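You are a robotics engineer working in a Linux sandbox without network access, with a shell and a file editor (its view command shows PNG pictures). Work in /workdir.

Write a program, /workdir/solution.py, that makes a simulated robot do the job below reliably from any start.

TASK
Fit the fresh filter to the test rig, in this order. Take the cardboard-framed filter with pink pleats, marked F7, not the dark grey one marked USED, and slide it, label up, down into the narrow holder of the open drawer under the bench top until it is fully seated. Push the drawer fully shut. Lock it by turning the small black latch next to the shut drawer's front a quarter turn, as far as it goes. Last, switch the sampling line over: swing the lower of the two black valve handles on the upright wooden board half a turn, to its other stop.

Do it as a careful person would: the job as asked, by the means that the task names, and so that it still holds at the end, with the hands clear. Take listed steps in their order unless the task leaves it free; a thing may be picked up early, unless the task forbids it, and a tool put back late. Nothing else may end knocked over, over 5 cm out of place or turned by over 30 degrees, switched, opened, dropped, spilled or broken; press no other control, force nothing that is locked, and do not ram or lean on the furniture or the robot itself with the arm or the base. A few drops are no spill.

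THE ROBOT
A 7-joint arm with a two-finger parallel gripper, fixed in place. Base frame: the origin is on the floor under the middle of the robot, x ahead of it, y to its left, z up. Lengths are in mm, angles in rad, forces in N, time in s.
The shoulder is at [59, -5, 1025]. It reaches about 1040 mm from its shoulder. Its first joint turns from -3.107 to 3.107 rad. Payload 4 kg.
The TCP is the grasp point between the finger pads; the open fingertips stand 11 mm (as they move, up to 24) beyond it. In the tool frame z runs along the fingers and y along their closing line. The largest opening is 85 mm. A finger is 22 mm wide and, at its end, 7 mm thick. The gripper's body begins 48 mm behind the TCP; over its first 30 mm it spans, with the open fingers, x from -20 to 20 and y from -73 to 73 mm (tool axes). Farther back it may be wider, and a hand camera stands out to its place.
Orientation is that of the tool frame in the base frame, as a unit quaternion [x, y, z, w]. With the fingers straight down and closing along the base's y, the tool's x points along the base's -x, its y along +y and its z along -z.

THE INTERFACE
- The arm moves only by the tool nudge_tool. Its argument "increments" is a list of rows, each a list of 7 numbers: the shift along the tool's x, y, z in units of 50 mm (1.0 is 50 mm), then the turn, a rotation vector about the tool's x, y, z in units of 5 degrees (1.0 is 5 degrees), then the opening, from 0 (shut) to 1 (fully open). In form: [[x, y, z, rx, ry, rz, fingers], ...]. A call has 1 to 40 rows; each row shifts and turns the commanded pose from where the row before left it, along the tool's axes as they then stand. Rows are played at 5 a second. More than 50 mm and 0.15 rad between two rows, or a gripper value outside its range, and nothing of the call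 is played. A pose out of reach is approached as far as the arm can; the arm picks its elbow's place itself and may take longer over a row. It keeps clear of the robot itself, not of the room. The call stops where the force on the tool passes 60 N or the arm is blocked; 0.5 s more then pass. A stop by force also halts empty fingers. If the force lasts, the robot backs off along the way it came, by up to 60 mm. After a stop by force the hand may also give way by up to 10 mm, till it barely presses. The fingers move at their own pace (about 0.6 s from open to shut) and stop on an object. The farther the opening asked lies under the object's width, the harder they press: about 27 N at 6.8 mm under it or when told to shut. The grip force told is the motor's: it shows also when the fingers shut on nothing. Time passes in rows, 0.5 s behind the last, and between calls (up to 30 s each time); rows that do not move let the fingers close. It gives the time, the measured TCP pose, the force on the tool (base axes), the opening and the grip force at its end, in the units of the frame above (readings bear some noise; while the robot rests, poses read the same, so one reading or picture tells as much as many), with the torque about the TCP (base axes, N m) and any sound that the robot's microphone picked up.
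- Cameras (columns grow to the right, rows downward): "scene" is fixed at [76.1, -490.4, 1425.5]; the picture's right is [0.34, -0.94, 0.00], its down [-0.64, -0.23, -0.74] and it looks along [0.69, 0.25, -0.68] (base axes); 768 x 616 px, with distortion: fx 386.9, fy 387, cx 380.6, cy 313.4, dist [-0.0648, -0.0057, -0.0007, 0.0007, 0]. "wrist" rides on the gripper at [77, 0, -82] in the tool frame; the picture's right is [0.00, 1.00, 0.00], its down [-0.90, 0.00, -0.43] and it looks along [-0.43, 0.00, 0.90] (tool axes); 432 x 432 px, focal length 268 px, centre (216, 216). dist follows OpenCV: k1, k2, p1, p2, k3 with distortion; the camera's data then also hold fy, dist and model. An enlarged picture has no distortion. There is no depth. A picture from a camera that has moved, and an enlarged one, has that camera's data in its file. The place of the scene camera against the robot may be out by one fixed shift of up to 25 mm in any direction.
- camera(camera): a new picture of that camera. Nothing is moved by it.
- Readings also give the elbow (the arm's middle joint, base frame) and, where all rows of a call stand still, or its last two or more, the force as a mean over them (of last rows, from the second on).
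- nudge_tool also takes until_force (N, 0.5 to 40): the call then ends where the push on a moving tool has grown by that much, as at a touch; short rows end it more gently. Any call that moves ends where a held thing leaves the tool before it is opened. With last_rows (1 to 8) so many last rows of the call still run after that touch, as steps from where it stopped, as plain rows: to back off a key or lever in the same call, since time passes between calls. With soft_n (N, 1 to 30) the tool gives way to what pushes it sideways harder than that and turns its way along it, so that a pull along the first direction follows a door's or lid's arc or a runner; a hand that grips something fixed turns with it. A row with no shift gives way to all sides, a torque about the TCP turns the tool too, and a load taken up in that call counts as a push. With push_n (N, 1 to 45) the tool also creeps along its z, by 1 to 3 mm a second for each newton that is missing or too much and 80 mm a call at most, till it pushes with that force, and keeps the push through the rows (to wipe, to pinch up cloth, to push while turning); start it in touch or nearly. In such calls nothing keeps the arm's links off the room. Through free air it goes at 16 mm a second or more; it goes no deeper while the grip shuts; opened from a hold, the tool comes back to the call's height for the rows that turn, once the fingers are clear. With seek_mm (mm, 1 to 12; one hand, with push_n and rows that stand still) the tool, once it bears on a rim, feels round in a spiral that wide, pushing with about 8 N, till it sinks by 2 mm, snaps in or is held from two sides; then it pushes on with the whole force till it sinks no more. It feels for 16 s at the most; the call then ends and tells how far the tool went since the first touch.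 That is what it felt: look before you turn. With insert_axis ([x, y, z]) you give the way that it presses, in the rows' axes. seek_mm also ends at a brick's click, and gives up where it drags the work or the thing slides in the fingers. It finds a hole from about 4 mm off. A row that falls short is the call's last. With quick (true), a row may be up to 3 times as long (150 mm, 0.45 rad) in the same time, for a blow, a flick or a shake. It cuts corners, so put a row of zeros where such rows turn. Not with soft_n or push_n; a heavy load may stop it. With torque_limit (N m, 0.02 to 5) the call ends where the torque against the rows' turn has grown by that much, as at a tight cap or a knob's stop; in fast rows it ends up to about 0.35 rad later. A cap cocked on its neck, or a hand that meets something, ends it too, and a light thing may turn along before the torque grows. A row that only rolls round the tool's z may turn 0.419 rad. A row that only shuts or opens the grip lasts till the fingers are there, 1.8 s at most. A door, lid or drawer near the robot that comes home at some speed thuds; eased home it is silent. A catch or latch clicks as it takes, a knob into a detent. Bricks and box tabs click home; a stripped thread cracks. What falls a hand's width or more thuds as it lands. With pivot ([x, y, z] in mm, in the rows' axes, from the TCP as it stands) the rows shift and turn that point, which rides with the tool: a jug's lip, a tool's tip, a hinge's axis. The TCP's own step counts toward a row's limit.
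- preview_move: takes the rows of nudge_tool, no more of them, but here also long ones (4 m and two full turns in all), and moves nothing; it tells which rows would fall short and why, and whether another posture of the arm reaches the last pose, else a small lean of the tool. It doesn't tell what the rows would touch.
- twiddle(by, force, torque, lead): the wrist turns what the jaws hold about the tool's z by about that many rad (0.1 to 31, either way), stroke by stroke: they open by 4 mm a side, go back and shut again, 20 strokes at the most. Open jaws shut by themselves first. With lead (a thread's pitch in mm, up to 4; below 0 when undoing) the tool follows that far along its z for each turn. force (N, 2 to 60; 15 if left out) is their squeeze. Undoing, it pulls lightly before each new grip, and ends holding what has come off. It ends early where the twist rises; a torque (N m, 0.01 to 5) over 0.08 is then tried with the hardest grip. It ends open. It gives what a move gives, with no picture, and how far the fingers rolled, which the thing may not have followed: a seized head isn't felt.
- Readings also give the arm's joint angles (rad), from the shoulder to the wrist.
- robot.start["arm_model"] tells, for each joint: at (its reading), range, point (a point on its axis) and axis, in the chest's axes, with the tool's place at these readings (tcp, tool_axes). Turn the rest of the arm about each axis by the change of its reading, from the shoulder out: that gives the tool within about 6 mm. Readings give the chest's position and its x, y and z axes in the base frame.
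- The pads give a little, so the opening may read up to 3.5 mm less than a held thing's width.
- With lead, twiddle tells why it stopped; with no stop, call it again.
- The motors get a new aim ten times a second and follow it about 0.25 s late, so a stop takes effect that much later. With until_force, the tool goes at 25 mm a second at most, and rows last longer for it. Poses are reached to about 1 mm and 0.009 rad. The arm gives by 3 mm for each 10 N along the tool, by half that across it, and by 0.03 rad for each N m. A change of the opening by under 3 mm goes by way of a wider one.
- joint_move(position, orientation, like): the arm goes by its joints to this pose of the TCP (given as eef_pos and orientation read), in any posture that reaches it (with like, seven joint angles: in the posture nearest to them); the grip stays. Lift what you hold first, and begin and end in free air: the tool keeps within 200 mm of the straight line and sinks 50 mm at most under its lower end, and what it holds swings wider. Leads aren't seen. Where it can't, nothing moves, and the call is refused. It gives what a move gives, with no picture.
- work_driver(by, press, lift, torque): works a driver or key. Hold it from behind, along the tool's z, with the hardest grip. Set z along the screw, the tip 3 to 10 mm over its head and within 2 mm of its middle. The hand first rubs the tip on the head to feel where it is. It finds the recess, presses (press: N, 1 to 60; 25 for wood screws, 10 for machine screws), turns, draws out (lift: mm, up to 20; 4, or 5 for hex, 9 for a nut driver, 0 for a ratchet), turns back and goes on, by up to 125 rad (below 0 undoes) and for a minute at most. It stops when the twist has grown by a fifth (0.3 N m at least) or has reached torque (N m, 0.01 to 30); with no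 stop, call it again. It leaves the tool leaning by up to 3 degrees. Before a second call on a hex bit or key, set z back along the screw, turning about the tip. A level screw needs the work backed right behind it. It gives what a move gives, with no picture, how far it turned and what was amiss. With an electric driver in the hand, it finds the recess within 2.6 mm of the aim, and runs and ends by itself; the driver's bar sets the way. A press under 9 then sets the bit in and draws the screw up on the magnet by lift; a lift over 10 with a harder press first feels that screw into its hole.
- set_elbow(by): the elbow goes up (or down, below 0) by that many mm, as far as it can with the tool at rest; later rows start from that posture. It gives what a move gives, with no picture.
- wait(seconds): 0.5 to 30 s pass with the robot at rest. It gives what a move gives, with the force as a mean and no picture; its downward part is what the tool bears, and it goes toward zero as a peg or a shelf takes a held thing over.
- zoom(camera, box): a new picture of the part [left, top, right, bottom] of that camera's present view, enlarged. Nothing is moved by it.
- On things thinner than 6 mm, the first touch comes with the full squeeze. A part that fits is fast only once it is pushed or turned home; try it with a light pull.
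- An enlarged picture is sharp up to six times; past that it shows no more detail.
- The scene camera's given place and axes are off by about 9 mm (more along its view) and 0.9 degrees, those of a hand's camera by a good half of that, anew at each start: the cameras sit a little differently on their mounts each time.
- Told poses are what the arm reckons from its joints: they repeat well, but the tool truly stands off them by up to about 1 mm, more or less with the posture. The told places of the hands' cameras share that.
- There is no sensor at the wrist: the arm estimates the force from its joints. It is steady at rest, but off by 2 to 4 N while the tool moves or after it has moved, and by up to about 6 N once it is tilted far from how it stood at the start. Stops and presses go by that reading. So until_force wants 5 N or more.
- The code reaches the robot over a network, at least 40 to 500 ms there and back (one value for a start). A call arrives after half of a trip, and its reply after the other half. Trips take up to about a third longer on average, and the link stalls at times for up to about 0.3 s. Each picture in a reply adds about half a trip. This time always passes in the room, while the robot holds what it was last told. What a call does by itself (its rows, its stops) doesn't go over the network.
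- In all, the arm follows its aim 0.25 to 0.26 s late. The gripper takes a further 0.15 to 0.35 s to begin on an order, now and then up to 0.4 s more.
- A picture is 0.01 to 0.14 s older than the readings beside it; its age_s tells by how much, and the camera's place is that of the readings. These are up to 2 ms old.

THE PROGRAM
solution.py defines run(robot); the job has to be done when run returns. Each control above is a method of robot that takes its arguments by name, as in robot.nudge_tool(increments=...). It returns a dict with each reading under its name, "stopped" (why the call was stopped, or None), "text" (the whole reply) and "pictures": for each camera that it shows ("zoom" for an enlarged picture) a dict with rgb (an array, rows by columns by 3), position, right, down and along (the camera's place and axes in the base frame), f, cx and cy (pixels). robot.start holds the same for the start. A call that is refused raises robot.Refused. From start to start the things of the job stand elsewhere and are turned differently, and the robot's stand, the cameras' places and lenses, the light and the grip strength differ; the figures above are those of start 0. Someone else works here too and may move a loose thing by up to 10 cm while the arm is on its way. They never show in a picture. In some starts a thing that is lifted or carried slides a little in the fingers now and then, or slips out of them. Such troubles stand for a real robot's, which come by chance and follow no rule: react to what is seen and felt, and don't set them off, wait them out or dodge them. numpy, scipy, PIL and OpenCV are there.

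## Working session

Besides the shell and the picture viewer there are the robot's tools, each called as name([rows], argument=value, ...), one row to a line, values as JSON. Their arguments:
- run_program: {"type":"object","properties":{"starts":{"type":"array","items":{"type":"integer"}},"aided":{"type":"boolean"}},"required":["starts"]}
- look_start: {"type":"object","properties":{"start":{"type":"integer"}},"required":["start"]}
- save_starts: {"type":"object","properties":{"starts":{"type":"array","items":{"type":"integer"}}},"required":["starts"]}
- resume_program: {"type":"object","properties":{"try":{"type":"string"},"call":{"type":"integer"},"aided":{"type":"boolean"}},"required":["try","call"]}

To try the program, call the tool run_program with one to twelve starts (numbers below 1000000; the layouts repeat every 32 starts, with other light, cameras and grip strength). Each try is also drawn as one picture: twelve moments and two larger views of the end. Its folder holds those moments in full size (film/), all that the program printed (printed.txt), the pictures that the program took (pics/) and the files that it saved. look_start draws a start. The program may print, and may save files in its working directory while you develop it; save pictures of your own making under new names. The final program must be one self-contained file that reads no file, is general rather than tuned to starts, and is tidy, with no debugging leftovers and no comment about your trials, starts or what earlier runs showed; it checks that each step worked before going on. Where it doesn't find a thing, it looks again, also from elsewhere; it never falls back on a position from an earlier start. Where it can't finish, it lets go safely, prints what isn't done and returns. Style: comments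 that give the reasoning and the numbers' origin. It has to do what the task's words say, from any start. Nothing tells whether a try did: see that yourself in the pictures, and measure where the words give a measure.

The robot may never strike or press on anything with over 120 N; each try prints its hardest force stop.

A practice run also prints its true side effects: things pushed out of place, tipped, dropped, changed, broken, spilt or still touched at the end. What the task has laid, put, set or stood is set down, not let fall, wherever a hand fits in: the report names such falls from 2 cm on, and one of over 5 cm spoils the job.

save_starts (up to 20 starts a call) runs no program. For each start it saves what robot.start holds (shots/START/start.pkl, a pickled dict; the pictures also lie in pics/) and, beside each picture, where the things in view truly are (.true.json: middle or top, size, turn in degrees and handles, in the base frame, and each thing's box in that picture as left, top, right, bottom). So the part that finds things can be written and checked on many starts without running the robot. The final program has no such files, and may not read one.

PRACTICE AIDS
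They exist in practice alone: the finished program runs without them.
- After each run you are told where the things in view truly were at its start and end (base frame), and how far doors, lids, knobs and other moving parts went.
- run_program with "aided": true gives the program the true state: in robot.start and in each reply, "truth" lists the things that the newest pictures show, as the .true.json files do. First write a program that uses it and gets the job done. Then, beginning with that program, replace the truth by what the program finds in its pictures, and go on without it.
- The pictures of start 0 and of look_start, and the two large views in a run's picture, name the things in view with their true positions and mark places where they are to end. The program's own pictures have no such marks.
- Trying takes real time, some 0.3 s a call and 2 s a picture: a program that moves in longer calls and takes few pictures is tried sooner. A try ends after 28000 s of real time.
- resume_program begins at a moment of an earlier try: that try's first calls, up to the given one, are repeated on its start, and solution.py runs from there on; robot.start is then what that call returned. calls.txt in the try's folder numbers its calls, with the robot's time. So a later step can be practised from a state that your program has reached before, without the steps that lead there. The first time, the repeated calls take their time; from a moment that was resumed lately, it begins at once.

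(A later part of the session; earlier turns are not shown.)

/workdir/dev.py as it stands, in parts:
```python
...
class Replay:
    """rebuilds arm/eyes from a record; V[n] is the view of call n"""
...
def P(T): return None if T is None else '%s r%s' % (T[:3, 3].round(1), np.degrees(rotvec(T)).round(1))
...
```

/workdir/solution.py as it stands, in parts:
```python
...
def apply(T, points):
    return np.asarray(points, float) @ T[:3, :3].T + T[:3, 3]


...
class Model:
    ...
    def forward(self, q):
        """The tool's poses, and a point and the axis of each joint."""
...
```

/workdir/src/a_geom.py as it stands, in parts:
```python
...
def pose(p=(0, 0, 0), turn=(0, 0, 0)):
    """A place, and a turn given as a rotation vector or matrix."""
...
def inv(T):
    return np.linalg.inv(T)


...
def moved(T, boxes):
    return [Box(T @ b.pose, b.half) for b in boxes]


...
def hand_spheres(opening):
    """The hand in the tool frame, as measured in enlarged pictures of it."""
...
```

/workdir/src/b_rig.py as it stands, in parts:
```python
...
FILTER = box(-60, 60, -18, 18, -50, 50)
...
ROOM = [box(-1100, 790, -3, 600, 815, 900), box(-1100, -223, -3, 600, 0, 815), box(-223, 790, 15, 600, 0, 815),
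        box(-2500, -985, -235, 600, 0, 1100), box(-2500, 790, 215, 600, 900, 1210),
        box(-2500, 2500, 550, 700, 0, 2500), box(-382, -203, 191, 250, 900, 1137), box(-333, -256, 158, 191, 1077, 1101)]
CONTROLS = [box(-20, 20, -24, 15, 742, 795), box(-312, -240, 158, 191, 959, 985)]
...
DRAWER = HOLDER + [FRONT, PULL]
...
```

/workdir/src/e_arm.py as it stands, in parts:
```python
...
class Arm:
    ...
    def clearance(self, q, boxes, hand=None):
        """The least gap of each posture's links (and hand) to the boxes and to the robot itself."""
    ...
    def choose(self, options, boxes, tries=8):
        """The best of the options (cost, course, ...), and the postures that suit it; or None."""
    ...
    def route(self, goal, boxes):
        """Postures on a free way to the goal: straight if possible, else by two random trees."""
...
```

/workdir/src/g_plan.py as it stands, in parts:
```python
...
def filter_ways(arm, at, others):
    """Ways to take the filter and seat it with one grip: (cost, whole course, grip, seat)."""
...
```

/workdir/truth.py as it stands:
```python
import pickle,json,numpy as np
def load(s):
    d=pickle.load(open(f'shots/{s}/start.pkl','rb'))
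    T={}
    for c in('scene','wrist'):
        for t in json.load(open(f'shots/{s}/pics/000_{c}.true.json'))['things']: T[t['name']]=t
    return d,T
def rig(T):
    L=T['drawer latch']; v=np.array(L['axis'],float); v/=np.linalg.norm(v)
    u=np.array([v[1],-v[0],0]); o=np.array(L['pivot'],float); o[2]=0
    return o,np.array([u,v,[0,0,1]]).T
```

```bash
cd /workdir; cat src/g_plan.py src/h_job.py; cat trace_dev.txt
```

```text
# ---------------------------------------------------------------- ways to do the steps
# Each function lists the ways that keep the hand clear, as (cost, course of tool poses, ...).

STRADDLE = 52.0  # opening round the 36 mm filter: 8 mm to spare a side
FILTER_SPHERES = np.array([(x, y, z, 9) for x in np.linspace(-51, 51, 9) for y in (-9, 9) for z in (-41, -14, 14, 41)])


def crowding(gap):
    """The cost of passing things closely."""
    return 0.3 * max(0.0, 16 - gap)


def viewpoints(arm, target, distances, heights, boxes, room, askew=0.0):
    """Ways to look at the target from before the bench, `heights` degrees above it, with the camera rolled
    any way. `askew` is the cost of a roll that puts the fingers beside the target, not under or over it."""
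    hand, ways = hand_spheres(85), []
    for far, height, side, roll in itertools.product(distances, heights, range(-75, 76, 25), range(0, 360, 45)):
        eye = np.array(target) + far * (pose(turn=Z * np.radians(side)) @ pose(turn=-X * np.radians(height)))[:3, :3] @ -Y
        T = looking(eye, target, Z) @ EYE @ pose(turn=Z * np.radians(roll)) @ inv(EYE)
        if arm.within_reach([T]) and hand_gap([T], hand, boxes)[0] > room:
            # The first of the distances and heights are the best; a short way there counts too.
            ways.append((abs(far - distances[0]) / 80 + abs(height - heights[0]) / 20 + abs(side) / 50
                         + askew * (roll % 180 > 0) + 0.5 * np.linalg.norm(rotvec(inv(arm.tool) @ T)), [T]))
    return ways


def grips():
    """Tool poses in the filter's frame, with costs. Only its 36 mm side fits the fingers, so the
    freedom is where along the top they take it, and how far they slant in the filter's plane."""
    for slant, along, facing in itertools.product(range(-75, 76, 15), range(-45, 46, 15), (1, -1)):
        back = np.array([np.sin(np.radians(slant)), 0, np.cos(np.radians(slant))])
        if slant * along >= 0:
            yield abs(slant) / 15 + (along / 22) ** 2, aim((along, 0, 34), -back, facing * X)


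def insertion(grip, seat):
    """Tool poses that bring the filter down: over the post, beside it (12 mm off), over the end walls, home."""
    return [shifted(seat, by) @ grip for by in ((0, 12, 175), (0, 12, 55), (0, 0, 52), (0, 0, 0))]


def swing(A, B, long_way):
    """Upright poses of the filter from A to B (both left out), turning either way round."""
    angle = rotvec(inv(A) @ B)[2]
    angle -= long_way * np.copysign(2 * np.pi, angle)
    return [shifted(A @ pose(turn=Z * angle * k), (B - A)[:3, 3] * k) for k in (0.25, 0.5, 0.75)], abs(angle)


def pickups(arm, at, others, cost, grip):
    """Ways to take the filter standing at `at`: ready, astride, shut, lifted. Where the hand can't stand
    in the filter's plane, the far finger first tips it a little; it would only topple at 20 degrees."""
    hand = hand_spheres(STRADDLE)
    for lean in np.radians((0, 8, -8, 14, -14)):
        tipped = at @ turned(np.eye(4), (0, -18 * np.sign(lean), -50), X * lean)
        shut = tipped @ grip
        astride = pose((at @ grip)[:3, 3], shut[:3, :3])
        course = [astride @ pose((0, 0, -90)), astride, shut, shifted(shut, 20 * Z)]
        if arm.within_reach(course):
            gap = hand_gap(filled(course, 15, 1), hand, ROOM + CONTROLS + others).min()
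            if gap > 4:
                yield cost + 14 * abs(lean) + crowding(gap), course


def carries(arm, lifted, grip, goal, others):
    """Ways from the lifted filter to the filter's pose `goal`, which is clear of the bench's things:
    straight out to the bench's edge, low or else over the other filter, and turning only there."""
    held = lifted @ inv(grip)
    load = np.vstack([hand_spheres(36), np.column_stack([apply(inv(grip), FILTER_SPHERES[:, :3]), FILTER_SPHERES[:, 3]])])
    upright = aim(held[:3, 3], Z, held[:3, 0])
    for rise, aside, long_way in itertools.product((0, 110), (0, 60, -60), (0, 1)):
        out = shifted(upright, (aside, -40 - upright[1, 3], rise))
        above = shifted(goal, (out - goal)[2, 3] * Z)
        turn, angle = swing(out, above, long_way)
        course = [T @ grip for T in [shifted(held, rise * Z), out, *turn, above]]
        if angle < 4.5 and arm.within_reach(course):
            gap = hand_gap(filled([lifted] + course, 15, 0.15), load, ROOM + CONTROLS + others).min()
            if gap > 3:
                yield rise / 60 + abs(aside) / 60 + 0.3 * angle + crowding(gap), course


def filter_ways(arm, at, others):
    """Ways to take the filter and seat it with one grip: (cost, whole course, grip, seat)."""
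    hand, ways = hand_spheres(STRADDLE), []
    for cost, grip in grips():
        taken = sorted(pickups(arm, at, others, cost, grip), key=lambda way: way[0])[:2]
        for seat in (SEAT, SEAT @ pose(turn=Z * np.pi)) if taken else ():
            down = insertion(grip, seat)
            gap = hand_gap(filled(down, 15, 1), hand, ROOM + DRAWER + others).min()
            if gap > 6 and arm.within_reach(down):
                ways += [(c + crowding(gap), course, grip, seat) for c, course in taken]
    return [(cost + more, course + carry + insertion(grip, seat), grip, seat)
            for cost, course, grip, seat in sorted(ways, key=lambda way: way[0])[:24]
            for more, carry in sorted(carries(arm, course[-1], grip, seat, others), key=lambda way: way[0])[:2]]


def push_ways(arm, slid):
    """Ways to push the drawer home from `slid` mm in, with the shut fingertips on its front beside the pull.
    The hand may start steep, when the front is close to the robot, and flatten towards the apron."""
    hand = hand_spheres(0)
    tips = np.array([(x, y, fingertip(0)) for x in (-10, 10) for y in (-7, 7)])
    ways = []
    for first, last, yaw, side in itertools.product((30, 45, 60, 75), (30, 45), (0, 20, -20, 40), (1, -1)):
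        poses = []
        for k in np.linspace(0, 1, 5):
            pitch = np.radians(first + k * (last - first))
            T = pose(turn=-Z * np.radians(yaw)) @ aim((0, 0, 0), (0, np.cos(pitch), -np.sin(pitch)), side * Z)
            ends = apply(T, tips)
            leading = ends[ends[:, 1] > ends[:, 1].max() - 0.1].mean(0)
            poses.append(shifted(T, (-103 if yaw > 0 else -46, FRONT_Y + slid + k * (TRAVEL - slid), 800) - leading))
        course = [shifted(poses[0], (0, -25, 60)), shifted(poses[0], -25 * Y), *poses, shifted(poses[-1], -90 * Y)]
        gap = min(hand_gap(course, hand, ROOM + CONTROLS).min(),
                  hand_gap([poses[0], shifted(poses[-1], (slid - TRAVEL) * Y)], hand, moved(pose(slid * Y), [PULL])).min())
        if first >= last and gap > 4 and arm.within_reach(course):
            ways.append(((first - last) / 20 + abs(yaw) / 20 + crowding(gap + 4), course))
    return ways


def twist_ways(arm, centre, start, angle, width, dip, way_in, boxes):
    """Ways to turn a flat handle, `width` thick, that stands at `start` rad about the rig's y, by `angle`.
    The fingers pinch it on its axis, pointing `dip` rad down; the hand may slant in the plane of the pads."""
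    hand, ways = hand_spheres(width + 14), []
    for side, slant in itertools.product((1, -1), (0, 12, -12, 24, -24)):
        # The fingertips reach 7 mm past the handle's middle.
        T = aim(centre, Y, side * X) @ pose(turn=Y * np.radians(slant)) @ pose((0, 0, 7 - fingertip(width)))
        arc = [turned(turned(T, centre, Y * (start + k * angle)), centre, -X * dip) for k in np.linspace(0, 1, 13)]
        course = [shifted(arc[0], by) for by in way_in] + arc + [shifted(arc[-1], by) for by in way_in[::-1]]
        gap = hand_gap(filled(course, 20, 0.3), hand, boxes).min()
        if gap > 4 and arm.within_reach(course):
            ways.append((abs(slant) / 6 + crowding(gap), course))
    return ways


# ---------------------------------------------------------------- the job

class Lost(Trouble):
    """The filter isn't in the fingers."""


class Job:
    def __init__(self, robot):
        self.arm = Arm(robot)
        self.eyes = None
        self.drawer = DRAWER
        self.others = [ANY_FILTER]  # the used filter; until it is seen, all its places
        self.held = None  # the filter's pose in the tool's frame

    @property
    def things(self):
        return ROOM + CONTROLS + self.drawer + self.others

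    def find_rig(self):
        """Roughly from afar, then to a millimetre from two close views. They differ in roll by a quarter
        turn or more, which tells an error in the wrist camera's seat from one in the rig's place."""
        arm = self.arm
        view = arm.look("scene", reply=arm.robot.start)
        for camera in ("scene", "wrist", "scene", None):
            rough, _, (points, share) = rig_from_afar(view, WRIST_SPREAD if view.on_hand else SCENE_SPREAD)
            if points * share > 250 and share > 0.55:
                break
            if camera is None:
                raise Trouble("the test rig isn't to be seen")
            # Up is free even in an unknown room; it clears the scene camera's view and widens the hand's.
            arm.move(shifted(arm.tool, 80 * Z))
            view = arm.look(camera)
        arm.rig, pairs, tried = rough, [], []
        while len(pairs) < 2:
            ways = [way for way in viewpoints(arm, SEAT[:3, 3], (340, 420, 280), (62, 77, 50), self.things, 70)
                    if all(apart(way[1][0], T) > 80 for T in tried)
                    and all(unit(way[1][0][:2, 1]) @ unit(camera[:2, 0]) < 0.1 for _, camera in pairs)]
            if len(tried) == 5 or not arm.go(ways, self.things):
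                raise Trouble("the drawer's holder isn't to be seen")
            tried.append(arm.tool)
            view = arm.look()
            rig, camera, (points, share) = rig_from_near(view, arm.rig)
            if points > 300 and share > 0.6:
                arm.rig = rig
                pairs.append((view, camera))
        self.eyes = Eyes(arm, pairs)

    def look_at_bench(self, x):
        """A view of the bench top around x, or None if the arm can't get one."""
        arm = self.arm
        arm.fingers(85)
        if arm.go(viewpoints(arm, (x, 100, 950), (400, 480), (50, 62, 38), self.things, 50, 1.5), self.things, [ANY_FILTER]):
            return arm.look()
        return None

    def note_filters(self, view):
        """Keep track of the used filter, and give the fresh one's pose if it is in the view."""
        found = self.eyes.labels(view, -560, 480, 10, 210, BENCH_TOP + 100)
        if "USED" in found:
            self.others = moved(found["USED"], [FILTER])
        return found.get("F7")

    def find_filter(self):
        """Look along the bench, from more places while either filter is missing."""
        at = None
        for x in (-200, 100, -60, -380, 280):
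            view = self.look_at_bench(x)
            if view:
                self.eyes.learn([view])
                seen = self.note_filters(view)
                at = at if seen is None else seen
            if at is not None and self.others[0] is not ANY_FILTER:
                return at
        if at is None:
            raise Trouble("no filter marked F7 stands on the bench")
        self.others = []
        return at

    def measure_hold(self):
        """See how the filter sits in the fingers now."""
        arm = self.arm
        held = self.eyes.in_hand(arm.look(), arm.tool, self.held) if 30 < arm.opening < 42 else None
        if held is None:
            raise Lost("the filter slipped out of the fingers")
        self.held = held

    def carry(self, *places, **options):
        """Take the held filter through these poses of its own."""
        try:
            self.arm.glide(*(T @ inv(self.held) for T in places), **options)
        except Trouble:
            self.measure_hold()
            raise

    def take_filter(self):
        """Pick up the fresh filter, and give the rest of its way to the seat, as poses of the filter."""
        arm, at = self.arm, None
        for _ in range(8):
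            if at is None:
                at = self.find_filter()
            arm.fingers(STRADDLE)
            way = arm.go(filter_ways(arm, at, self.others), self.things, moved(at, [FILTER]))
            if way is None:
                raise Trouble("the arm has no way to take the filter to the holder")
            # Things may have been moved meanwhile: go on only if they stand as was planned for.
            planned, others = at, self.others
            at = self.note_filters(arm.look())
            if at is not None and apart(at, planned) < 4 and all(apart(a.pose, b.pose) < 10 for a, b in zip(others, self.others)):
                break
        else:
            raise Trouble("the filter wouldn't stay where it was seen")
        _, course, grip, _ = way
        ready, astride, shut, lifted = (at @ inv(planned) @ T for T in course[:4])
        arm.glide(astride, shut, step=15)
        arm.fingers(0)
        self.held = inv(grip)
        if not 30 < arm.opening < 42:
            arm.fingers(STRADDLE)
            arm.glide(astride, ready)
            raise Lost("the fingers missed the filter")
        arm.move(lifted, step=10)
        self.measure_hold()
        return [T @ inv(grip) for T in course[4:]]

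    def seat_filter(self, places):
        arm = self.arm
        *way, high, beside, over, seat = places
        self.carry(*way, high)
        self.measure_hold()
        self.carry(beside, step=20)
        # The holder leaves 3 mm all round. If the filter stops on its rim, try again a little aside.
        for aside in ((0, 0), (0, 0), (2.5, 0), (-2.5, 0), (0, 2.5), (0, -2.5)):
            goal = shifted(over, (*aside, 0))
            for _ in range(4):
                self.measure_hold()
                if apart(arm.tool @ self.held, goal) < 1.2:
                    break
                self.carry(goal, step=10)
            arm.move(shifted(arm.tool, (seat[2, 3] - goal[2, 3] - 6) * Z), step=4, until_force=8)
            self.measure_hold()
            corners = apply(arm.tool @ self.held, [(-60, 0, -50), (60, 0, -50)])
            if corners[:, 2].max() < seat[2, 3] - 50 + 4:
                return
            arm.move(shifted(arm.tool, (goal[2, 3] - 50 - corners[:, 2].min()) * Z), step=10)
        raise Trouble("the filter won't go down into the holder")

    def release(self):
        arm = self.arm
        arm.fingers(STRADDLE)
        self.held = None
        arm.glide(shifted(arm.tool, 60 * Z), shifted(arm.tool, 120 * Z), step=20)

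    def fit_filter(self):
        arm = self.arm
        for tries_left in (3, 2, 1, 0):
            try:
                self.seat_filter(self.take_filter())
                break
            except Lost:
                self.release()
                if not tries_left:
                    raise
        self.release()
        self.drawer = DRAWER + moved(SEAT, [FILTER])
        at = self.eyes.labels(arm.look(), -76, -56, -130, -105, SEAT[2, 3] + 50).get("F7")
        if at is None:
            raise Trouble("the filter doesn't show in the holder")

    def shut_drawer(self):
        arm = self.arm
        arm.fingers(0)
        way = arm.go(push_ways(arm, 0), ROOM + CONTROLS + self.others, self.drawer)
        if way is None:
            raise Trouble("the arm has no way to push the drawer")
        _, before, *push, home, back = way[1]
        arm.glide(before, step=20)
        # The runners take about 5 N; much more means that something is caught.
        arm.move(*push, shifted(home, -15 * Y), step=12, until_force=20)
        if not arm.reply["stopped"]:
            arm.move(shifted(home, 10 * Y), step=2, until_force=15)
        short = (home - arm.tool)[1, 3]
        arm.glide(shifted(arm.tool, (back - home)[:3, 3]))
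        shut = pose(TRAVEL * Y)
        at, share = self.eyes.refine(arm.look(), [FRONT], shut, lambda x: pose(x), (1, 5, 1), ROOM[:1])
        self.drawer = moved(shut, [FRONT, PULL])
        if short > 5:
            raise Trouble("the drawer stopped %.0f mm short" % short)

    def twist(self, name, centre, parts, start, angle, width, dip, way_in, boxes):
        """Pinch a handle, turn it to its stop, let go, and see where it stands."""
        arm = self.arm
        arm.fingers(width + 14)
        way = arm.go(twist_ways(arm, centre, start, angle, width, dip, way_in, boxes), boxes, self.things)
        if way is None:
            raise Trouble("the arm has no way to turn the " + name)
        far, near, *arc, off, away = way[1]
        arm.glide(near, step=20)
        arm.glide(arc[0], step=8, until_force=15)
        arm.fingers(0)
        if abs(arm.opening - width) > 5:
            raise Trouble("the fingers missed the " + name)
        arm.move(*arc[1:-1])
        axis = rotvec(arc[-1] @ inv(arc[-2]))
        arm.move(turned(arc[-1], centre, 0.2 * unit(axis)), angle=0.03, torque_limit=0.6)
        arm.fingers(width + 14)
        arm.glide(shifted(arm.tool, (off - arc[-1])[:3, 3]), step=10)
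        arm.glide(away)
        return self.eyes.turn_of(arm.look(), parts, centre)

    def lock_drawer(self):
        self.twist("latch", LATCH, LATCH_PARTS, 0, -np.pi / 2, 10, 0, [(0, -75, 0), (0, -35, 0)], ROOM + self.drawer)

    def switch_valve(self):
        view = self.look_at_bench(-200)
        self.note_filters(view)
        self.eyes.turn_of(view, VALVE_OUTLINE, VALVE)
        self.twist("valve", VALVE, VALVE_OUTLINE, 0, np.pi, 26, 0.08, [(0, -36, 70), (0, -30, 0)], ROOM + self.others)


def run(robot):
    job = Job(robot)
    job.find_rig()
    job.fit_filter()
    job.shut_drawer()
    job.lock_drawer()
    job.switch_valve()

# ---- development only: records and a log
import pickle, traceback
np.set_printoptions(precision=1, suppress=True, linewidth=250)
_log = open('log.txt', 'w', buffering=1)
def L(*a): print(*a, file=_log)
def P(T): return None if T is None else '%s r%s' % (T[:3, 3], np.degrees(rotvec(T)))
class Rec:
    def __init__(s, robot):
        s.robot = robot; s.start = robot.start; s.Refused = robot.Refused; s.f = open('rec.pkl', 'wb'); pickle.dump(('start', {}, robot.start), s.f); s.n = 0; s.truth = {}
    def __getattr__(s, n):
        def call(**k):
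            try: r = getattr(s.robot, n)(**k)
            except s.Refused as e: L('REFUSED', n, e); raise
            s.n += 1; pickle.dump((n, k, r), s.f); s.f.flush(); a = _J[0].arm
            if 'eef_pos' in r and n not in ('camera', 'zoom'):
                L('  #%d' % s.n, n[:5], len(k.get('increments', '')), 't%.0f' % r['time_s'], apply(inv(a.rig), r['eef_pos']), 'F', a.rig[:3, :3].T @ r['contact_force'], 'op', r['opening'], r.get('heard') or '', (r['stopped'] or '')[:70])
            else: L('  #%d' % s.n, n)
            s.truth = {t['name']: t for t in r.get('truth') or []}
            return r
        return call
_J = []
def wrap(owner, name, say):
    f = owner[name] if isinstance(owner, dict) else getattr(owner, name)
    def g(*a, **k):
        r = f(*a, **k); L(name, say(r, *a)); return r
    if isinstance(owner, dict): owner[name] = g
    else: setattr(owner, name, g)
def TF(a):
    F = a.robot.truth.get('fine filter')
    return F and (inv(a.rig) @ pose(F['centre'], Z * np.radians(F['yaw'] + 90)))
def tf(a): return 'TRUE %s tilt %s' % (P(TF(a)), a.robot.truth['fine filter'].get('tilt')) if 'fine filter' in a.robot.truth else ''
wrap(globals(), 'rig_from_afar', lambda r, *a: (P(r[0]), r[2] * [1, 100]))
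wrap(globals(), 'rig_from_near', lambda r, *a: (P(r[0]), r[2] * [1, 100]))
wrap(Eyes, 'learn', lambda r, e, *a: (P(e.arm.rig), P(small(e.x))))
wrap(Eyes, 'labels', lambda r, e, *a: '%s %s' % ({k: P(v) for k, v in r.items()}, tf(e.arm)))
wrap(Eyes, 'in_hand', lambda r, e, v, tool, last: 'None' if r is None else 'moved %s at %s %s' % (P(inv(last) @ r), P(tool @ r), tf(e.arm)))
wrap(Eyes, 'turn_of', lambda r, *a: r and round(np.degrees(r), 1))
_refine = Eyes.refine
def refine(e, view, parts, at, *a):
    r = _refine(e, view, parts, at, *a); L('      refine', P(inv(at) @ r[0]), round(r[1], 2)) if len(parts) != 4 else None; e.share = r[1]; return r
Eyes.refine = refine
wrap(Arm, 'go', lambda r, a, w, *x: '%d ways; %s q %s' % (len(w), r and 'cost %.1f %s' % (r[0], P(r[2]) if len(r) > 2 else ''), np.round(a.q, 2).tolist()))
_init = Job.__init__
def init(j, robot): _J.append(j); _init(j, robot)
Job.__init__ = init
_run = run
def run(robot):
    try: _run(Rec(robot))
    except Exception as e: L(traceback.format_exc()); print('EXC', repr(e)[:200])
```

```bash
cd /workdir; cat dev.py; echo ------; cat t4.py; echo ------; cat t13.py; echo -----; cat t14.py; ls runs; nproc; free -g
```

```text
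import pickle,glob,sys,time
for f in sorted(glob.glob('/workdir/src/[a-g]_*.py')): exec(compile(open(f).read(),f,'exec'))
from truth import load,rig as _rig
np.set_printoptions(precision=2,suppress=True,linewidth=200)
def true_rig(T):
    o,R=_rig(T); return pose(o,R)
def draw(view,camera,boxes,occl=None,scale=2,col=(0,255,0),im=None,spacing=2):
    if im is None: im=cv2.resize((255*(view.rgb/255)**0.7).astype('u1'),None,fx=scale,fy=scale,interpolation=cv2.INTER_CUBIC)
    P,D=box_edges(boxes,spacing); px,n,ok=project_edges(view,camera,P,D)
    ok&=unhidden(P,camera[:3,3],boxes if occl is None else occl)
    p=((px[ok]+.5)*scale).astype(int); im[p[:,1].clip(0,im.shape[0]-1),p[:,0].clip(0,im.shape[1]-1)]=col
    return im
def save(ims,cols,name='pics/m.png'):
    h=max(i.shape[0] for i in ims);w=max(i.shape[1] for i in ims)
    M=np.zeros((h*((len(ims)+cols-1)//cols),w*cols,3),'u1')
    for k,i in enumerate(ims): M[(k//cols)*h:(k//cols)*h+i.shape[0],(k%cols)*w:(k%cols)*w+i.shape[1]]=i
    cv2.imwrite('/workdir/'+name,M[...,::-1])
def recs(path):
    out=[]
    with open(path+'/rec.pkl','rb') as f:
        while True:
            try: out.append(pickle.load(f))
            except EOFError: return out
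def truths(R):
    T={}
    for n,k,r in R[::-1]:
        for t in r.get('truth') or []: T[t['name']]=t
    return T
def rig_of(T):
    L=T['drawer latch']; yaw=np.radians(45*round(np.degrees(np.arctan2(L['axis'][1],L['axis'][0]))/45)-90)
    R=pose(turn=Z*yaw); o=[np.array([*L['pivot'][:2],0.])]
    return pose(np.mean(o,0),Z*yaw)
def stub(R): return Arm(type('R',(),{'start':R[0][2]}))
def views(R,a,cam='wrist'):
    out=[]
    for n,k,r in R:
        if 'joint angles' in r: a.note(r)
        if n in('camera','zoom') and k['camera']==cam: out.append(a.look(cam,r)); out[-1].truth={t['name']:t for t in r.get('truth') or []}; out[-1].in_base=a.in_base; out[-1].opening=a.opening
    return out
def fpose(F): return pose(F['centre'],Z*np.radians(F['yaw']+90))
def face(view, camera, origin, right, down, size):
    u, v = np.meshgrid(*(np.arange(n) - (n - 1) / 2 for n in size))
    px = view.pixels(apply(inv(camera), origin + u[..., None] * right + v[..., None] * down))
    return sample(view.rgb, px), view.sees(px)
class Replay:
    """rebuilds arm/eyes from a record; V[n] is the view of call n"""
        s.R=R=recs(path); s.a=a=stub(R); s.V={}
        for i,(n,k,r) in enumerate(R):
            if 'joint angles' in r: a.note(r)
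            if n in('camera','zoom'):
                v=s.V[i]=a.look(k['camera'],r,holding=30<a.opening<38); v.truth={t['name']:t for t in r.get('truth') or []}; v.in_base=a.in_base; v.opening=a.opening; v.q=a.q
        W=[v for v in s.V.values() if v.on_hand]
        T=truths(R); a.rig=rig_of(T) if T else rig_from_afar(stub(R).look('scene',reply=R[0][2]),SCENE_SPREAD)[0]; s.true=a.rig
        s.e=Eyes(a,[(v,rig_from_near(v,a.rig)[1]) for v in W[:2]]); s.e.learn(W[2:3])
    def filt(s,n,name='fine filter'): return inv(s.a.rig)@fpose(s.V[n].truth[name])
    def tool(s,n): return inv(s.a.rig)@s.V[n].in_base
def P(T): return None if T is None else '%s r%s' % (T[:3, 3].round(1), np.degrees(rotvec(T)).round(1))
def shade(v,im): 
    m=cv2.resize(v.usable.astype('u1'),im.shape[1::-1],interpolation=0)==0; im[m,2]=np.minimum(im[m,2].astype(int)+50,255); return im
------
exec(open('dev.py').read())
def setup(s):
    d,T=load(s); a=Arm(type('R',(),{'start':d})); a.rig=true_rig(T)
    F=T['fine filter']; at=inv(a.rig)@pose(F['centre'],Z*np.radians(F['yaw']+90))
    return a,at
if __name__=='__main__':
  for s in range(32):
    a,at=setup(s); t=time.time()
    others=moved(pose((max(-85,at[0,3]+180),87,950),Z*np.pi/2),[FILTER])
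    B=ROOM+CONTROLS+DRAWER+others
    w=filter_ways(a,at,others); t1=time.time()-t; c=a.choose(w,B)
    if c: (cost,course,grip,seat),Q=c; txt=f'cost {cost:.1f} slant {np.degrees(np.arctan2(-grip[0,2],-grip[2,2])):.0f} along {grip[0,3]:.0f} lean {np.degrees(np.arcsin(course[1][2,1])):.0f} camv {course[-1][1,0]:.1f}'
    else: txt='NONE'
    o=[]
    for w2,BB in((push_ways(a,0),ROOM+CONTROLS),(twist_ways(a,LATCH,0,-np.pi/2,10,0,[(0,-75,0),(0,-35,0)],ROOM),ROOM),(twist_ways(a,VALVE,0,np.pi,20,0.08,[(0,-36,70),(0,-30,0)],ROOM+others),ROOM+others)):
        c=a.choose(w2,BB); o.append((len(w2),c and round(float(c[0][0]),1)))
    print(s,len(w),txt,o,f'{t1:.1f} {time.time()-t:.1f}')
------
exec(open('dev.py').read())
src=open('src/f_see.py').read().replace("            # A label scores","            print('   ',text,round(float(wins.max()),2),round(share,2),at[:2,3],end='')\n            # A label scores"); exec(src)
def one(path):
    import io,contextlib
    o=io.StringIO()
    with contextlib.redirect_stdout(o):
        r=Replay(path); print(path)
        for n in [n for n in r.V if r.V[n].on_hand and r.V[n].opening>45][2:5]:
            f=r.e.labels(r.V[n],-560,480,10,210,1000); print('  ->',list(f))
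    return o.getvalue()
from multiprocessing import Pool
with Pool() as p: print(''.join(p.map(one,glob.glob('runs/00[89]_*'))))
r=Replay('runs/009_start3'); v=r.V[17]; F=r.filt(17); E=edges_on(v,inv(F)@r.e.camera(v),FILTER.half+.5); print(len(E[0]))
G=inv(r.tool(17))@F
for n in (17,19,21,23,25,27,30):
    t=time.time(); H=r.e.in_hand(r.V[n],E,r.tool(n),G); print(n,P(inv(G)@H),r.e.track(r.V[n],E,r.tool(n)@H,small,[.1]*3+[.001]*3)[1],time.time()-t)
G2=G@small([6,0,-7,0,.15,0]); print(P(inv(G)@r.e.in_hand(r.V[23],E,r.tool(23),G2)))
-----
exec(open('dev.py').read())
r=Replay('runs/009_start2'); a=r.a
at=pose((-35.2,134.1,950),Z*np.radians(-178.9)); others=moved(pose((174,87,950),Z*np.pi/2),[FILTER]); B=ROOM+CONTROLS+DRAWER+others
t=time.time(); W=sorted(filter_ways(a,at,others),key=lambda w:w[0]); print(time.time()-t,a.q)
for w in W[:48:2]:
    c,Q=a.postures(w[1],B); grip=w[2]
    print(f'{w[0]:.1f} slant {np.degrees(np.arctan2(-grip[0,2],-grip[2,2])):.0f} along {grip[0,3]:.0f} lean {np.degrees(np.arcsin(w[1][1][2,1])):.0f}',len(c),c[:1],Q[:1], a.clearance(Q[:1],B+moved(at,[FILTER]),hand_spheres(52)) if len(c) else '')
002_start1
004_start0
005_start0
006_start12
006_start2
006_start9
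007_start0
008_start1
008_start12
008_start17
008_start21
008_start22
008_start29
008_start4
008_start8
009_start1
009_start2
009_start3
2
               total        used        free      shared  buff/cache   available
Mem:               3           0           3           0           0           3
Swap:              0           0           0
```

```bash
cd /workdir; for d in runs/009*; do echo $d; ls $d; done; cat runs/009*3/log.txt | cut -c1-200
```

```text
runs/009_start1
calls.txt
film
film.png
log.txt
pics
printed.txt
rec.pkl
solution.py
runs/009_start2
calls.txt
film
film.png
log.txt
pics
printed.txt
rec.pkl
solution.py
runs/009_start3
calls.txt
film
film.png
log.txt
pics
printed.txt
rec.pkl
solution.py
rig_from_afar ('[461.3 581.    0. ] r[0.  0.  0.5]', array([1510. ,   76.4]))
  #1 joint 0 t8 [-311.7 -127.4 1026.7] F [-2.1  0.1  0.7] op 85.2  
  #2 joint 0 t11 [ -31.7 -227.2  949.6] F [-1. -1.  1.] op 85.2  
go 335 ways; cost 0.3  q [-0.1, 1.43, -1.87, 1.32, 0.93, 1.58, 1.92]
  #3 camera
rig_from_near ('[470.7 574.6   0. ] r[ 0.   0.  -0.2]', array([1140. ,   90.2]))
  #4 joint 0 t18 [ -66.4 -257.2  933.4] F [ 1.4 -1.  -1.9] op 85.2  
go 177 ways; cost 0.8  q [-0.61, 1.08, -1.4, 2.12, 0.7, 0.29, 0.59]
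  #5 camera
rig_from_near ('[460.1 579.1   0. ] r[ 0.   0.  -0.5]', array([1205. ,   93.6]))
learn ('[467.1 583.5   0. ] r[ 0.   0.  -0.2]', '[ 8.4 -3.5  2.2] r[-0.2 -0.4 -0.1]')
  #6 nudge 2 t21 [ -62.7 -265.9  933.5] F [ 0.8 -0.5 -1.9] op 85.2  
  #7 joint 0 t22 [ -76.9 -166.3 1051.8] F [ 0.3 -1.6 -2.4] op 85.2  
  #8 joint 0 t24 [-201.5  -67.4 1193. ] F [ 0.5  0.1 -1.8] op 85.2  
go 187 ways; cost 0.6  q [-0.17, 0.5, -1.64, 1.68, 0.43, 0.58, 0.09]
  #9 camera
learn ('[466.6 583.7   0. ] r[0. 0. 0.]', '[ 8.6 -3.5  2.3] r[-0.2 -0.4 -0.3]')
labels {'F7': '[-189.9   97.9  950. ] r[ 0.   0.  79.1]', 'USED': '[-75.6  87.1 950. ] r[ 0.   0.  90.8]'} TRUE [-189.6   97.4  950. ] r[ 0.  0. 79.] tilt 0
  #10 nudge 2 t28 [-199.5  -66.9 1192.4] F [ 0.6 -1.3 -2.7] op 52.0  
  #11 joint 0 t32 [-156.5   19.6 1162.2] F [ 0.2 -0.1 -2.3] op 52.0  
  #12 joint 0 t35 [-194.8   75.1 1070.7] F [ 0.1 -0.5 -0.6] op 52.0  
go 48 ways; cost 1.1 [ 0.  0. 34.] r[178.5   0.   23.5] q [1.02, 0.92, -0.94, 0.58, 0.76, 1.57, -0.11]
  #13 camera
labels {'F7': '[-189.6   98.2  950. ] r[ 0.  0. 79.]'} TRUE [-189.6   97.4  950. ] r[ 0.  0. 79.] tilt 0
  #14 nudge 7 t39 [-189.    98.6  983.6] F [-0.4 -1.2 -1.4] op 52.0  
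  #15 nudge 2 t40 [-189.3   98.6  984.2] F [-0.2 -0.7 -1.2] op 36.0  
  #16 nudge 2 t41 [-190.4   97.9 1004.4] F [-0.8  0.1 -1.2] op 36.0  
  #17 camera
in_hand moved [-0.1 -0.3 -3.8] r[ 0.  -1.2  0. ] at [-190.    97.7  966.6] r[ 0.7 -1.3 78.9] TRUE [-189.6   96.4  970. ] r[ 0.  0. 79.] tilt 0
  #18 nudge 16 t46 [ -66.6 -104.6  956.6] F [-0.2  0.  -1.2] op 36.0  
  #19 camera
in_hand moved [ 0.4  0.1 -0.7] r[-0.  -0.8  0.1] at [ -66.3 -105.1  918.1] r[ 0.5 -0.6 89.9] TRUE [ -65.7 -106.7  922. ] r[ 0.  0. 90.] tilt 1
  #20 nudge 6 t48 [ -66.6 -104.6  837.9] F [-0.6 -0.8 -0.3] op 36.0  
  #21 camera
in_hand moved [-0.6 -0.1  0.7] r[ 0.   0.7 -0.1] at [ -66.4 -106.2  800.2] r[-0.4  0.6 89.9] TRUE [ -65.7 -107.7  804. ] r[ 0.  0. 90.] tilt 2
  #22 nudge 2 t50 [ -66.3 -116.3  834.6] F [-0.3 -0.7 -2.1] op 36.0  
  #23 camera
in_hand moved [ 1.7 -0.  -0.9] r[-0.  -2.   0.2] at [ -66.1 -115.9  796. ] r[ 1.5 -1.2 90.1] TRUE [ -65.7 -118.7  800. ] r[ 0.  0. 90.] tilt 2
  #24 nudge 1 t52 [ -67.1 -116.   835.5] F [-1.3  1.8 -1.6] op 36.0  
  #25 camera
in_hand moved [-1.  -0.   0.3] r[ 0.   1.5 -0. ] at [ -66.6 -117.5  797.2] r[-1.   0.8 90.1] TRUE [ -66.7 -119.7  801. ] r[ 0.  0. 90.] tilt 3
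  #26 nudge 1 t53 [ -65.4 -117.2  833.9] F [-0.5  0.6 -1.8] op 36.0  
  #27 camera
in_hand moved [-0.7  0.   0.1] r[-0.   0.2 -0.1] at [ -65.  -118.8  795.7] r[-0.3  0.2 89.9] TRUE [ -64.7 -119.7  800. ] r[ 0.  0. 90.] tilt 2
  #28 nudge 1 t55 [ -66.5 -115.9  835.9] F [-1.2 -1.9 -0.9] op 36.0  
  #29 nudge 15 t58 [ -66.3 -116.2  780.4] F [-1.2 -3.6  5.7] op 36.0  
  #30 camera
in_hand moved [ 2.5  0.1 -0.5] r[-0.  -0.9  0.1] at [ -66.1 -114.6  741.7] r[ 1.1 -1.2 90.2] TRUE [ -65.7 -118.7  746. ] r[ 0.  0. 90.] tilt 1
  #31 nudge 2 t61 [ -66.6 -115.9  780.5] F [-0.8  0.   0.2] op 52.0  
  #32 nudge 6 t62 [ -66.9 -115.   896.7] F [-0.6 -0.6 -1. ] op 52.0  
  #33 camera
labels {'F7': '[ -66.2 -118.   744.5] r[ 0.   0.  90.2]'} TRUE [ -65.7 -118.7  745. ] r[ 0.  0. 90.] tilt 0
  #34 nudge 2 t64 [ -67.  -114.9  896.7] F [-0.8 -1.1 -1.7] op 0.0  
  #35 joint 0 t69 [  36.5 -438.8  878.8] F [-0.6 -1.  -1. ] op 0.0  
  #36 joint 0 t71 [ -46.2 -437.5  863.5] F [ 1.6 -0.7 -1.9] op 0.0  
go 34 ways; cost 0.9  q [-1.09, 1.74, -1.67, 2.06, 0.99, 0.91, 0.8]
  #37 nudge 4 t72 [ -45.3 -438.   802.4] F [ 1.  -1.  -1.2] op 0.0  
  #38 nudge 37 t89 [-46.9 -38.  803.3] F [ 1.6 -4.6 -2.2] op 0.0  
  #39 nudge 13 t92 [-47.3 -25.7 804.1] F [-0.3 -4.  -0.8] op 0.0 thud stopped in row 11: the force on the tool changed by as much as was ask
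  #40 nudge 3 t93 [ -46.4 -115.3  802.4] F [ 0.7 -0.7 -2.3] op 0.0  
  #41 camera
      refine [ 0.8 -1.8 -0.2] r[0. 0. 0.] 0.94
  #42 nudge 2 t95 [ -46.5 -115.1  802.2] F [ 0.2 -1.3 -3. ] op 24.0  
  #43 joint 0 t97 [  95.2 -154.   746.4] F [ 1.3 -1.2 -2.3] op 24.0  
  #44 joint 0 t101 [  -0.1 -105.3  749.5] F [ 2.5 -0.6 -2.6] op 24.0  
go 10 ways; cost 2.0  q [-0.13, 1.73, -0.79, 1.57, 1.76, -0.77, -1.55]
  #45 nudge 2 t102 [  0.1 -66.1 750.4] F [ 2.5 -1.7 -1.5] op 24.0  
  #46 nudge 5 t104 [  0.6 -30.5 750.1] F [ 2.6 -2.5 -2.2] op 24.0  
  #47 nudge 2 t105 [  0.3 -30.5 750.6] F [ 0.7 -2.  -2. ] op 10.0  
  #48 nudge 22 t110 [ -0.5 -30.4 751.6] F [ 0.9 -1.7  1.4] op 10.0  
  #49 nudge 11 t112 [ -0.5 -30.4 751.3] F [ 2.1 -1.8 -1.1] op 10.0 click stopped in row 7: the torque grew by the amount asked; the commanded p
  #50 nudge 2 t113 [ -0.5 -30.4 751.3] F [ 2.6 -1.4 -1.9] op 23.6  
  #51 nudge 4 t114 [ -1.2 -65.3 751.1] F [ 2.5 -0.4 -2.2] op 23.6  
  #52 nudge 2 t116 [   0.9 -106.   749.9] F [ 2.4 -0.4 -2.3] op 23.6  
  #53 camera
      refine [-0.4  0.   0. ] r[0. 0. 0.] 0.71
turn_of -90.0
  #54 nudge 2 t118 [   1.  -105.6  750. ] F [ 2.8 -0.8 -2.2] op 85.2  
  #55 joint 0 t120 [  13.   -89.3 1050.9] F [ 2.9 -0.6 -1.3] op 85.2  
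  #56 joint 0 t122 [-200.1 -114.6 1151.8] F [-0.1 -1.2 -2.7] op 85.2  
go 188 ways; cost 0.2  q [-0.39, 0.74, -1.83, 2.07, 1.23, 0.26, -0.54]
  #57 camera
labels {'USED': '[-74.8  86.9 950. ] r[ 0.   0.  90.2]'} TRUE [-65.5 271.3 745. ] r[ 0.  0. 90.] tilt 0
turn_of -6.2
  #58 nudge 2 t126 [-199.9 -114.  1152.2] F [ 1.3 -0.7 -2.6] op 40.4  
  #59 joint 0 t131 [-300.8   21.4 1065.4] F [ 1.5 -0.4  0.3] op 40.4  
  #60 joint 0 t135 [-287.8  113.6 1043.2] F [ 1.5 -0.8 -1.9] op 40.4  
go 5 ways; cost 1.2  q [1.03, 0.73, -0.34, 1.98, 0.3, -0.99, 1.65]
  #61 nudge 4 t136 [-288.4  120.3  973.8] F [ 2.1 -0.5 -1.6] op 40.4  
  #62 nudge 4 t138 [-287.1  149.5  973.2] F [ 2.  -1.  -1.2] op 40.4  
  #63 nudge 2 t139 [-288.1  149.4  973.3] F [ 2.6 -2.7  0.3] op 26.0  
  #64 nudge 33 t146 [-289.7  149.9  974.3] F [-2.5  0.2 -2.1] op 26.0 click 
  #65 nudge 16 t151 [-287.2  149.3  974.1] F [-0.3 -2.1  0.9] op 27.2 click 
  #66 nudge 2 t152 [-285.6  149.5  971.2] F [ 2.4 -0.9 -0.9] op 40.8  
  #67 nudge 3 t154 [-285.6  118.9  971.6] F [ 1.5 -0.3 -1.2] op 40.8  
  #68 nudge 3 t155 [-288.2  114.5 1043.3] F [ 1.7 -0.8 -2.4] op 40.8  
  #69 camera
turn_of -177.3
```

```bash
cd /workdir; cat runs/009_start2/log.txt | cut -c1-200; cat > t15.py <<'E'
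exec(open('dev.py').read())
r=Replay('runs/009_start2'); a=r.a
at=pose((-35.2,134.1,950),Z*np.radians(-178.9)); others=moved(pose((174,87,950),Z*np.pi/2),[FILTER]); B=ROOM+CONTROLS+DRAWER+others
print(P(inv(a.rig)), a.q, a.opening)
W=filter_ways(a,at,others)
BB=B+moved(at,[FILTER])
print('start clearance',a.clearance(a.q[None],BB,hand_spheres(52)))
for i in range(3):
    t=time.time(); opt,Q=a.choose(W,B); print('choose',time.time()-t,opt[0],len(Q)); print(Q[:4])
    for q in Q[:2]:
        t=time.time(); w=a.route(q,BB); print('  route',a.clearance(q[None],BB,hand_spheres(52)),w and len(w),time.time()-t)
    W=[o for o in W if o is not opt]
E
python3 t15.py
```

```text
rig_from_afar ('[733.7 -75.6   0. ] r[  0.    0.  -44.9]', array([1758. ,   78.7]))
  #1 joint 0 t7 [-190.7 -148.9 1118.9] F [ 0.1 -1.4 -2. ] op 85.1  
  #2 joint 0 t9 [ -31.7 -227.5  949.5] F [-2.  -1.1 -0.7] op 85.1  
go 302 ways; cost 0.5  q [2.04, -1.15, 1.95, 0.96, 0.37, 1.68, 2.68]
  #3 camera
rig_from_near ('[748.7 -55.5   0. ] r[  0.   0. -45.]', array([1124. ,   89.9]))
  #4 joint 0 t14 [ -66.2 -257.5  933.8] F [-1.2  3.2 -1.9] op 85.1  
go 167 ways; cost 0.8  q [1.62, -0.87, 2.21, 1.79, -0.39, 0.79, 1.87]
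  #5 camera
rig_from_near ('[744.6 -61.5   0. ] r[  0.    0.  -44.7]', array([1164. ,   90.3]))
learn ('[742.5 -57.8   0. ] r[  0.    0.  -44.9]', '[-5.3 -2.3 -3.1] r[0.3 0.5 0.1]')
  #6 nudge 2 t17 [ -64. -251.  934.] F [-1.6  3.  -1.7] op 85.1  
  #7 joint 0 t20 [-200.  -114.3 1152.8] F [-0.6  1.6 -3.5] op 85.1  
go 211 ways; cost 0.1  q [1.35, -0.46, 1.64, 2.0, -0.87, 0.78, 1.74]
  #8 camera
learn ('[742.5 -57.5   0. ] r[  0.    0.  -44.9]', '[-5.3 -2.3 -3.2] r[0.3 0.5 0. ]')
labels {'F7': '[-37.  133.9 950. ] r[  -0.    -0.  -178.5]'} TRUE [-35.8 131.6 950. ] r[  -0.    -0.  -178.1] tilt 0
  #9 nudge 2 t23 [-200.3 -114.3 1152.5] F [ 0.1  1.6 -3.5] op 85.1  
  #10 joint 0 t26 [   9.9  -94.6 1152.3] F [-0.3  2.4 -1.7] op 85.1  
go 126 ways; cost 0.7  q [1.83, -0.52, 2.1, 1.71, -0.9, 0.46, 1.57]
  #11 camera
learn ('[742.5 -57.6   0. ] r[  0.    0.  -44.9]', '[-5.2 -2.4 -3.1] r[0.3 0.5 0.1]')
labels {'F7': '[-35.2 134.1 950. ] r[  -0.    -0.  -178.9]', 'USED': '[173.9  87.3 950. ] r[ 0.   0.  89.5]'} TRUE [-35.9 131.6 950. ] r[  -0.    -0.  -178.1] tilt 0
  #12 nudge 2 t30 [   9.5  -94.6 1152.5] F [ 0.3  2.7 -1.8] op 52.4  
go 48 ways; None q [1.83, -0.52, 2.1, 1.71, -0.9, 0.46, 1.57]
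Traceback (most recent call last):
  File "solution.py", line 1214, in run
    try: _run(Rec(robot))
         ~~~~^^^^^^^^^^^^
  File "solution.py", line 1162, in run
    job.fit_filter()
    ~~~~~~~~~~~~~~^^
  File "solution.py", line 1096, in fit_filter
    self.seat_filter(self.take_filter())
                     ~~~~~~~~~~~~~~~~^^
  File "solution.py", line 1043, in take_filter
    raise Trouble("the arm has no way to take the filter to the holder")
<run_path>.Trouble: the arm has no way to take the filter to the holder

[-566.8 -483.1    0. ] r[ 0.   0.  44.9] [ 1.83 -0.52  2.1   1.71 -0.9   0.46  1.57] 52.4
start clearance [93.35]
choose 1.308842420578003 3.8851241067983877 28
[[ 0.37  1.03  1.4   0.39 -1.13  1.72 -0.7 ]
 [ 0.36  1.02  1.38  0.39 -1.11  1.72 -0.7 ]
 [ 0.36  1.01  1.33  0.39 -1.06  1.71 -0.71]
 [ 0.36  1.01  1.3   0.39 -1.04  1.7  -0.71]]
  route [36.83] None 41.15471124649048
  route [36.83] None 40.61800503730774
choose 1.2784230709075928 3.8979934702581422 30
[[ 0.61  1.13  1.72  0.57 -1.1   1.61 -0.65]
 [ 0.61  1.12  1.69  0.57 -1.06  1.6  -0.65]
 [ 0.61  1.12  1.67  0.57 -1.05  1.6  -0.66]
 [ 0.61  1.09  1.57  0.57 -0.95  1.57 -0.67]]
  route [13.85] None 43.77682185173035
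  route [13.85] None 46.227447271347046
choose 1.4512910842895508 4.190092521718786 26
[[ 0.65  1.17  1.89  0.63 -1.24  1.66 -0.61]
 [ 0.65  1.17  1.9   0.63 -1.25  1.67 -0.61]
 [ 0.66  1.07  1.53  0.63 -0.89  1.54 -0.67]
 [ 0.65  1.07  1.51  0.63 -0.87  1.53 -0.68]]
  route [14.14] None 43.43257522583008
  route [14.14] None 41.4994010925293
```

```bash
cd /workdir; cat > t15.py <<'E'
exec(open('dev.py').read())
r=Replay('runs/009_start2'); a=r.a
at=pose((-35.2,134.1,950),Z*np.radians(-178.9)); others=moved(pose((174,87,950),Z*np.pi/2),[FILTER]); B=ROOM+CONTROLS+DRAWER+others
BB=B+moved(at,[FILTER]); print(a.model.low,a.model.high)
g=np.array([ 0.37,1.03,1.4,0.39,-1.13,1.72,-0.7]); Q=np.linspace(a.q,g,21); H=hand_spheres(52)
T=a.model.forward(Q)[0]
for q,t,c,c2 in zip(Q,T,a.clearance(Q,BB,H),a.clearance(Q,BB)): print(q,apply(inv(a.rig),t[:3,3]),c.round(),c2.round())
E
python3 t15.py; wc -l solution.py src/*
```

```text
[-3.05 -2.2  -3.05  0.03 -3.05 -2.04 -3.05] [3.05 2.2  3.05 2.53 3.05 2.04 3.05]
[ 1.83 -0.52  2.1   1.71 -0.9   0.46  1.57] [   9.21  -94.16 1152.18] 93.0 93.0
[ 1.76 -0.44  2.07  1.65 -0.91  0.52  1.46] [  17.83 -107.66 1214.75] 90.0 90.0
[ 1.69 -0.36  2.03  1.58 -0.92  0.58  1.35] [  17.71 -118.   1274.13] 87.0 87.0
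[ 1.61 -0.28  2.    1.52 -0.94  0.65  1.23] [   9.99 -123.82 1328.84] 84.0 84.0
[ 1.54 -0.21  1.96  1.45 -0.95  0.71  1.12] [  -3.87 -124.14 1377.49] 69.0 69.0
[ 1.47 -0.13  1.93  1.38 -0.96  0.77  1.01] [ -22.21 -118.38 1418.86] 37.0 37.0
[ 1.39 -0.05  1.89  1.32 -0.97  0.84  0.89] [ -43.22 -106.42 1451.96] 6.0 6.0
[ 1.32  0.03  1.86  1.25 -0.98  0.9   0.78] [ -65.11  -88.6  1476.01] -25.0 -25.0
[ 1.25  0.1   1.82  1.18 -0.99  0.96  0.66] [ -86.2   -65.67 1490.49] -44.0 -44.0
[ 1.17  0.18  1.79  1.12 -1.    1.03  0.55] [-105.05  -38.72 1495.16] -28.0 -28.0
[ 1.1   0.26  1.75  1.05 -1.02  1.09  0.44] [-120.47   -9.14 1490.05] -8.0 -8.0
[ 1.03  0.33  1.72  0.99 -1.03  1.15  0.32] [-131.66   21.51 1475.46] 16.0 16.0
[ 0.96  0.41  1.68  0.92 -1.04  1.21  0.21] [-138.19   51.59 1451.95] 44.0 44.0
[ 0.88  0.49  1.65  0.85 -1.05  1.28  0.1 ] [-140.     79.5  1420.29] 72.0 72.0
[ 0.81  0.57  1.61  0.79 -1.06  1.34 -0.02] [-137.4   103.76 1381.46] 74.0 74.0
[ 0.74  0.64  1.58  0.72 -1.07  1.4  -0.13] [-130.99  123.11 1336.59] 76.0 76.0
[ 0.66  0.72  1.54  0.65 -1.08  1.47 -0.25] [-121.62  136.56 1286.93] 78.0 78.0
[ 0.59  0.8   1.51  0.59 -1.1   1.53 -0.36] [-110.31  143.47 1233.78] 35.0 81.0
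[ 0.52  0.88  1.47  0.52 -1.11  1.59 -0.47] [ -98.13  143.52 1178.46] 29.0 84.0
[ 0.44  0.95  1.44  0.46 -1.12  1.66 -0.59] [ -86.16  136.73 1122.29] 29.0 87.0
[ 0.37  1.03  1.4   0.39 -1.13  1.72 -0.7 ] [ -75.4   123.42 1066.48] 34.0 91.0
  1215 solution.py
   134 src/a_geom.py
    42 src/b_rig.py
    54 src/c_kin.py
   204 src/d_vis.py
   207 src/e_arm.py
   186 src/f_see.py
   131 src/g_plan.py
   227 src/h_job.py
  2400 total
```

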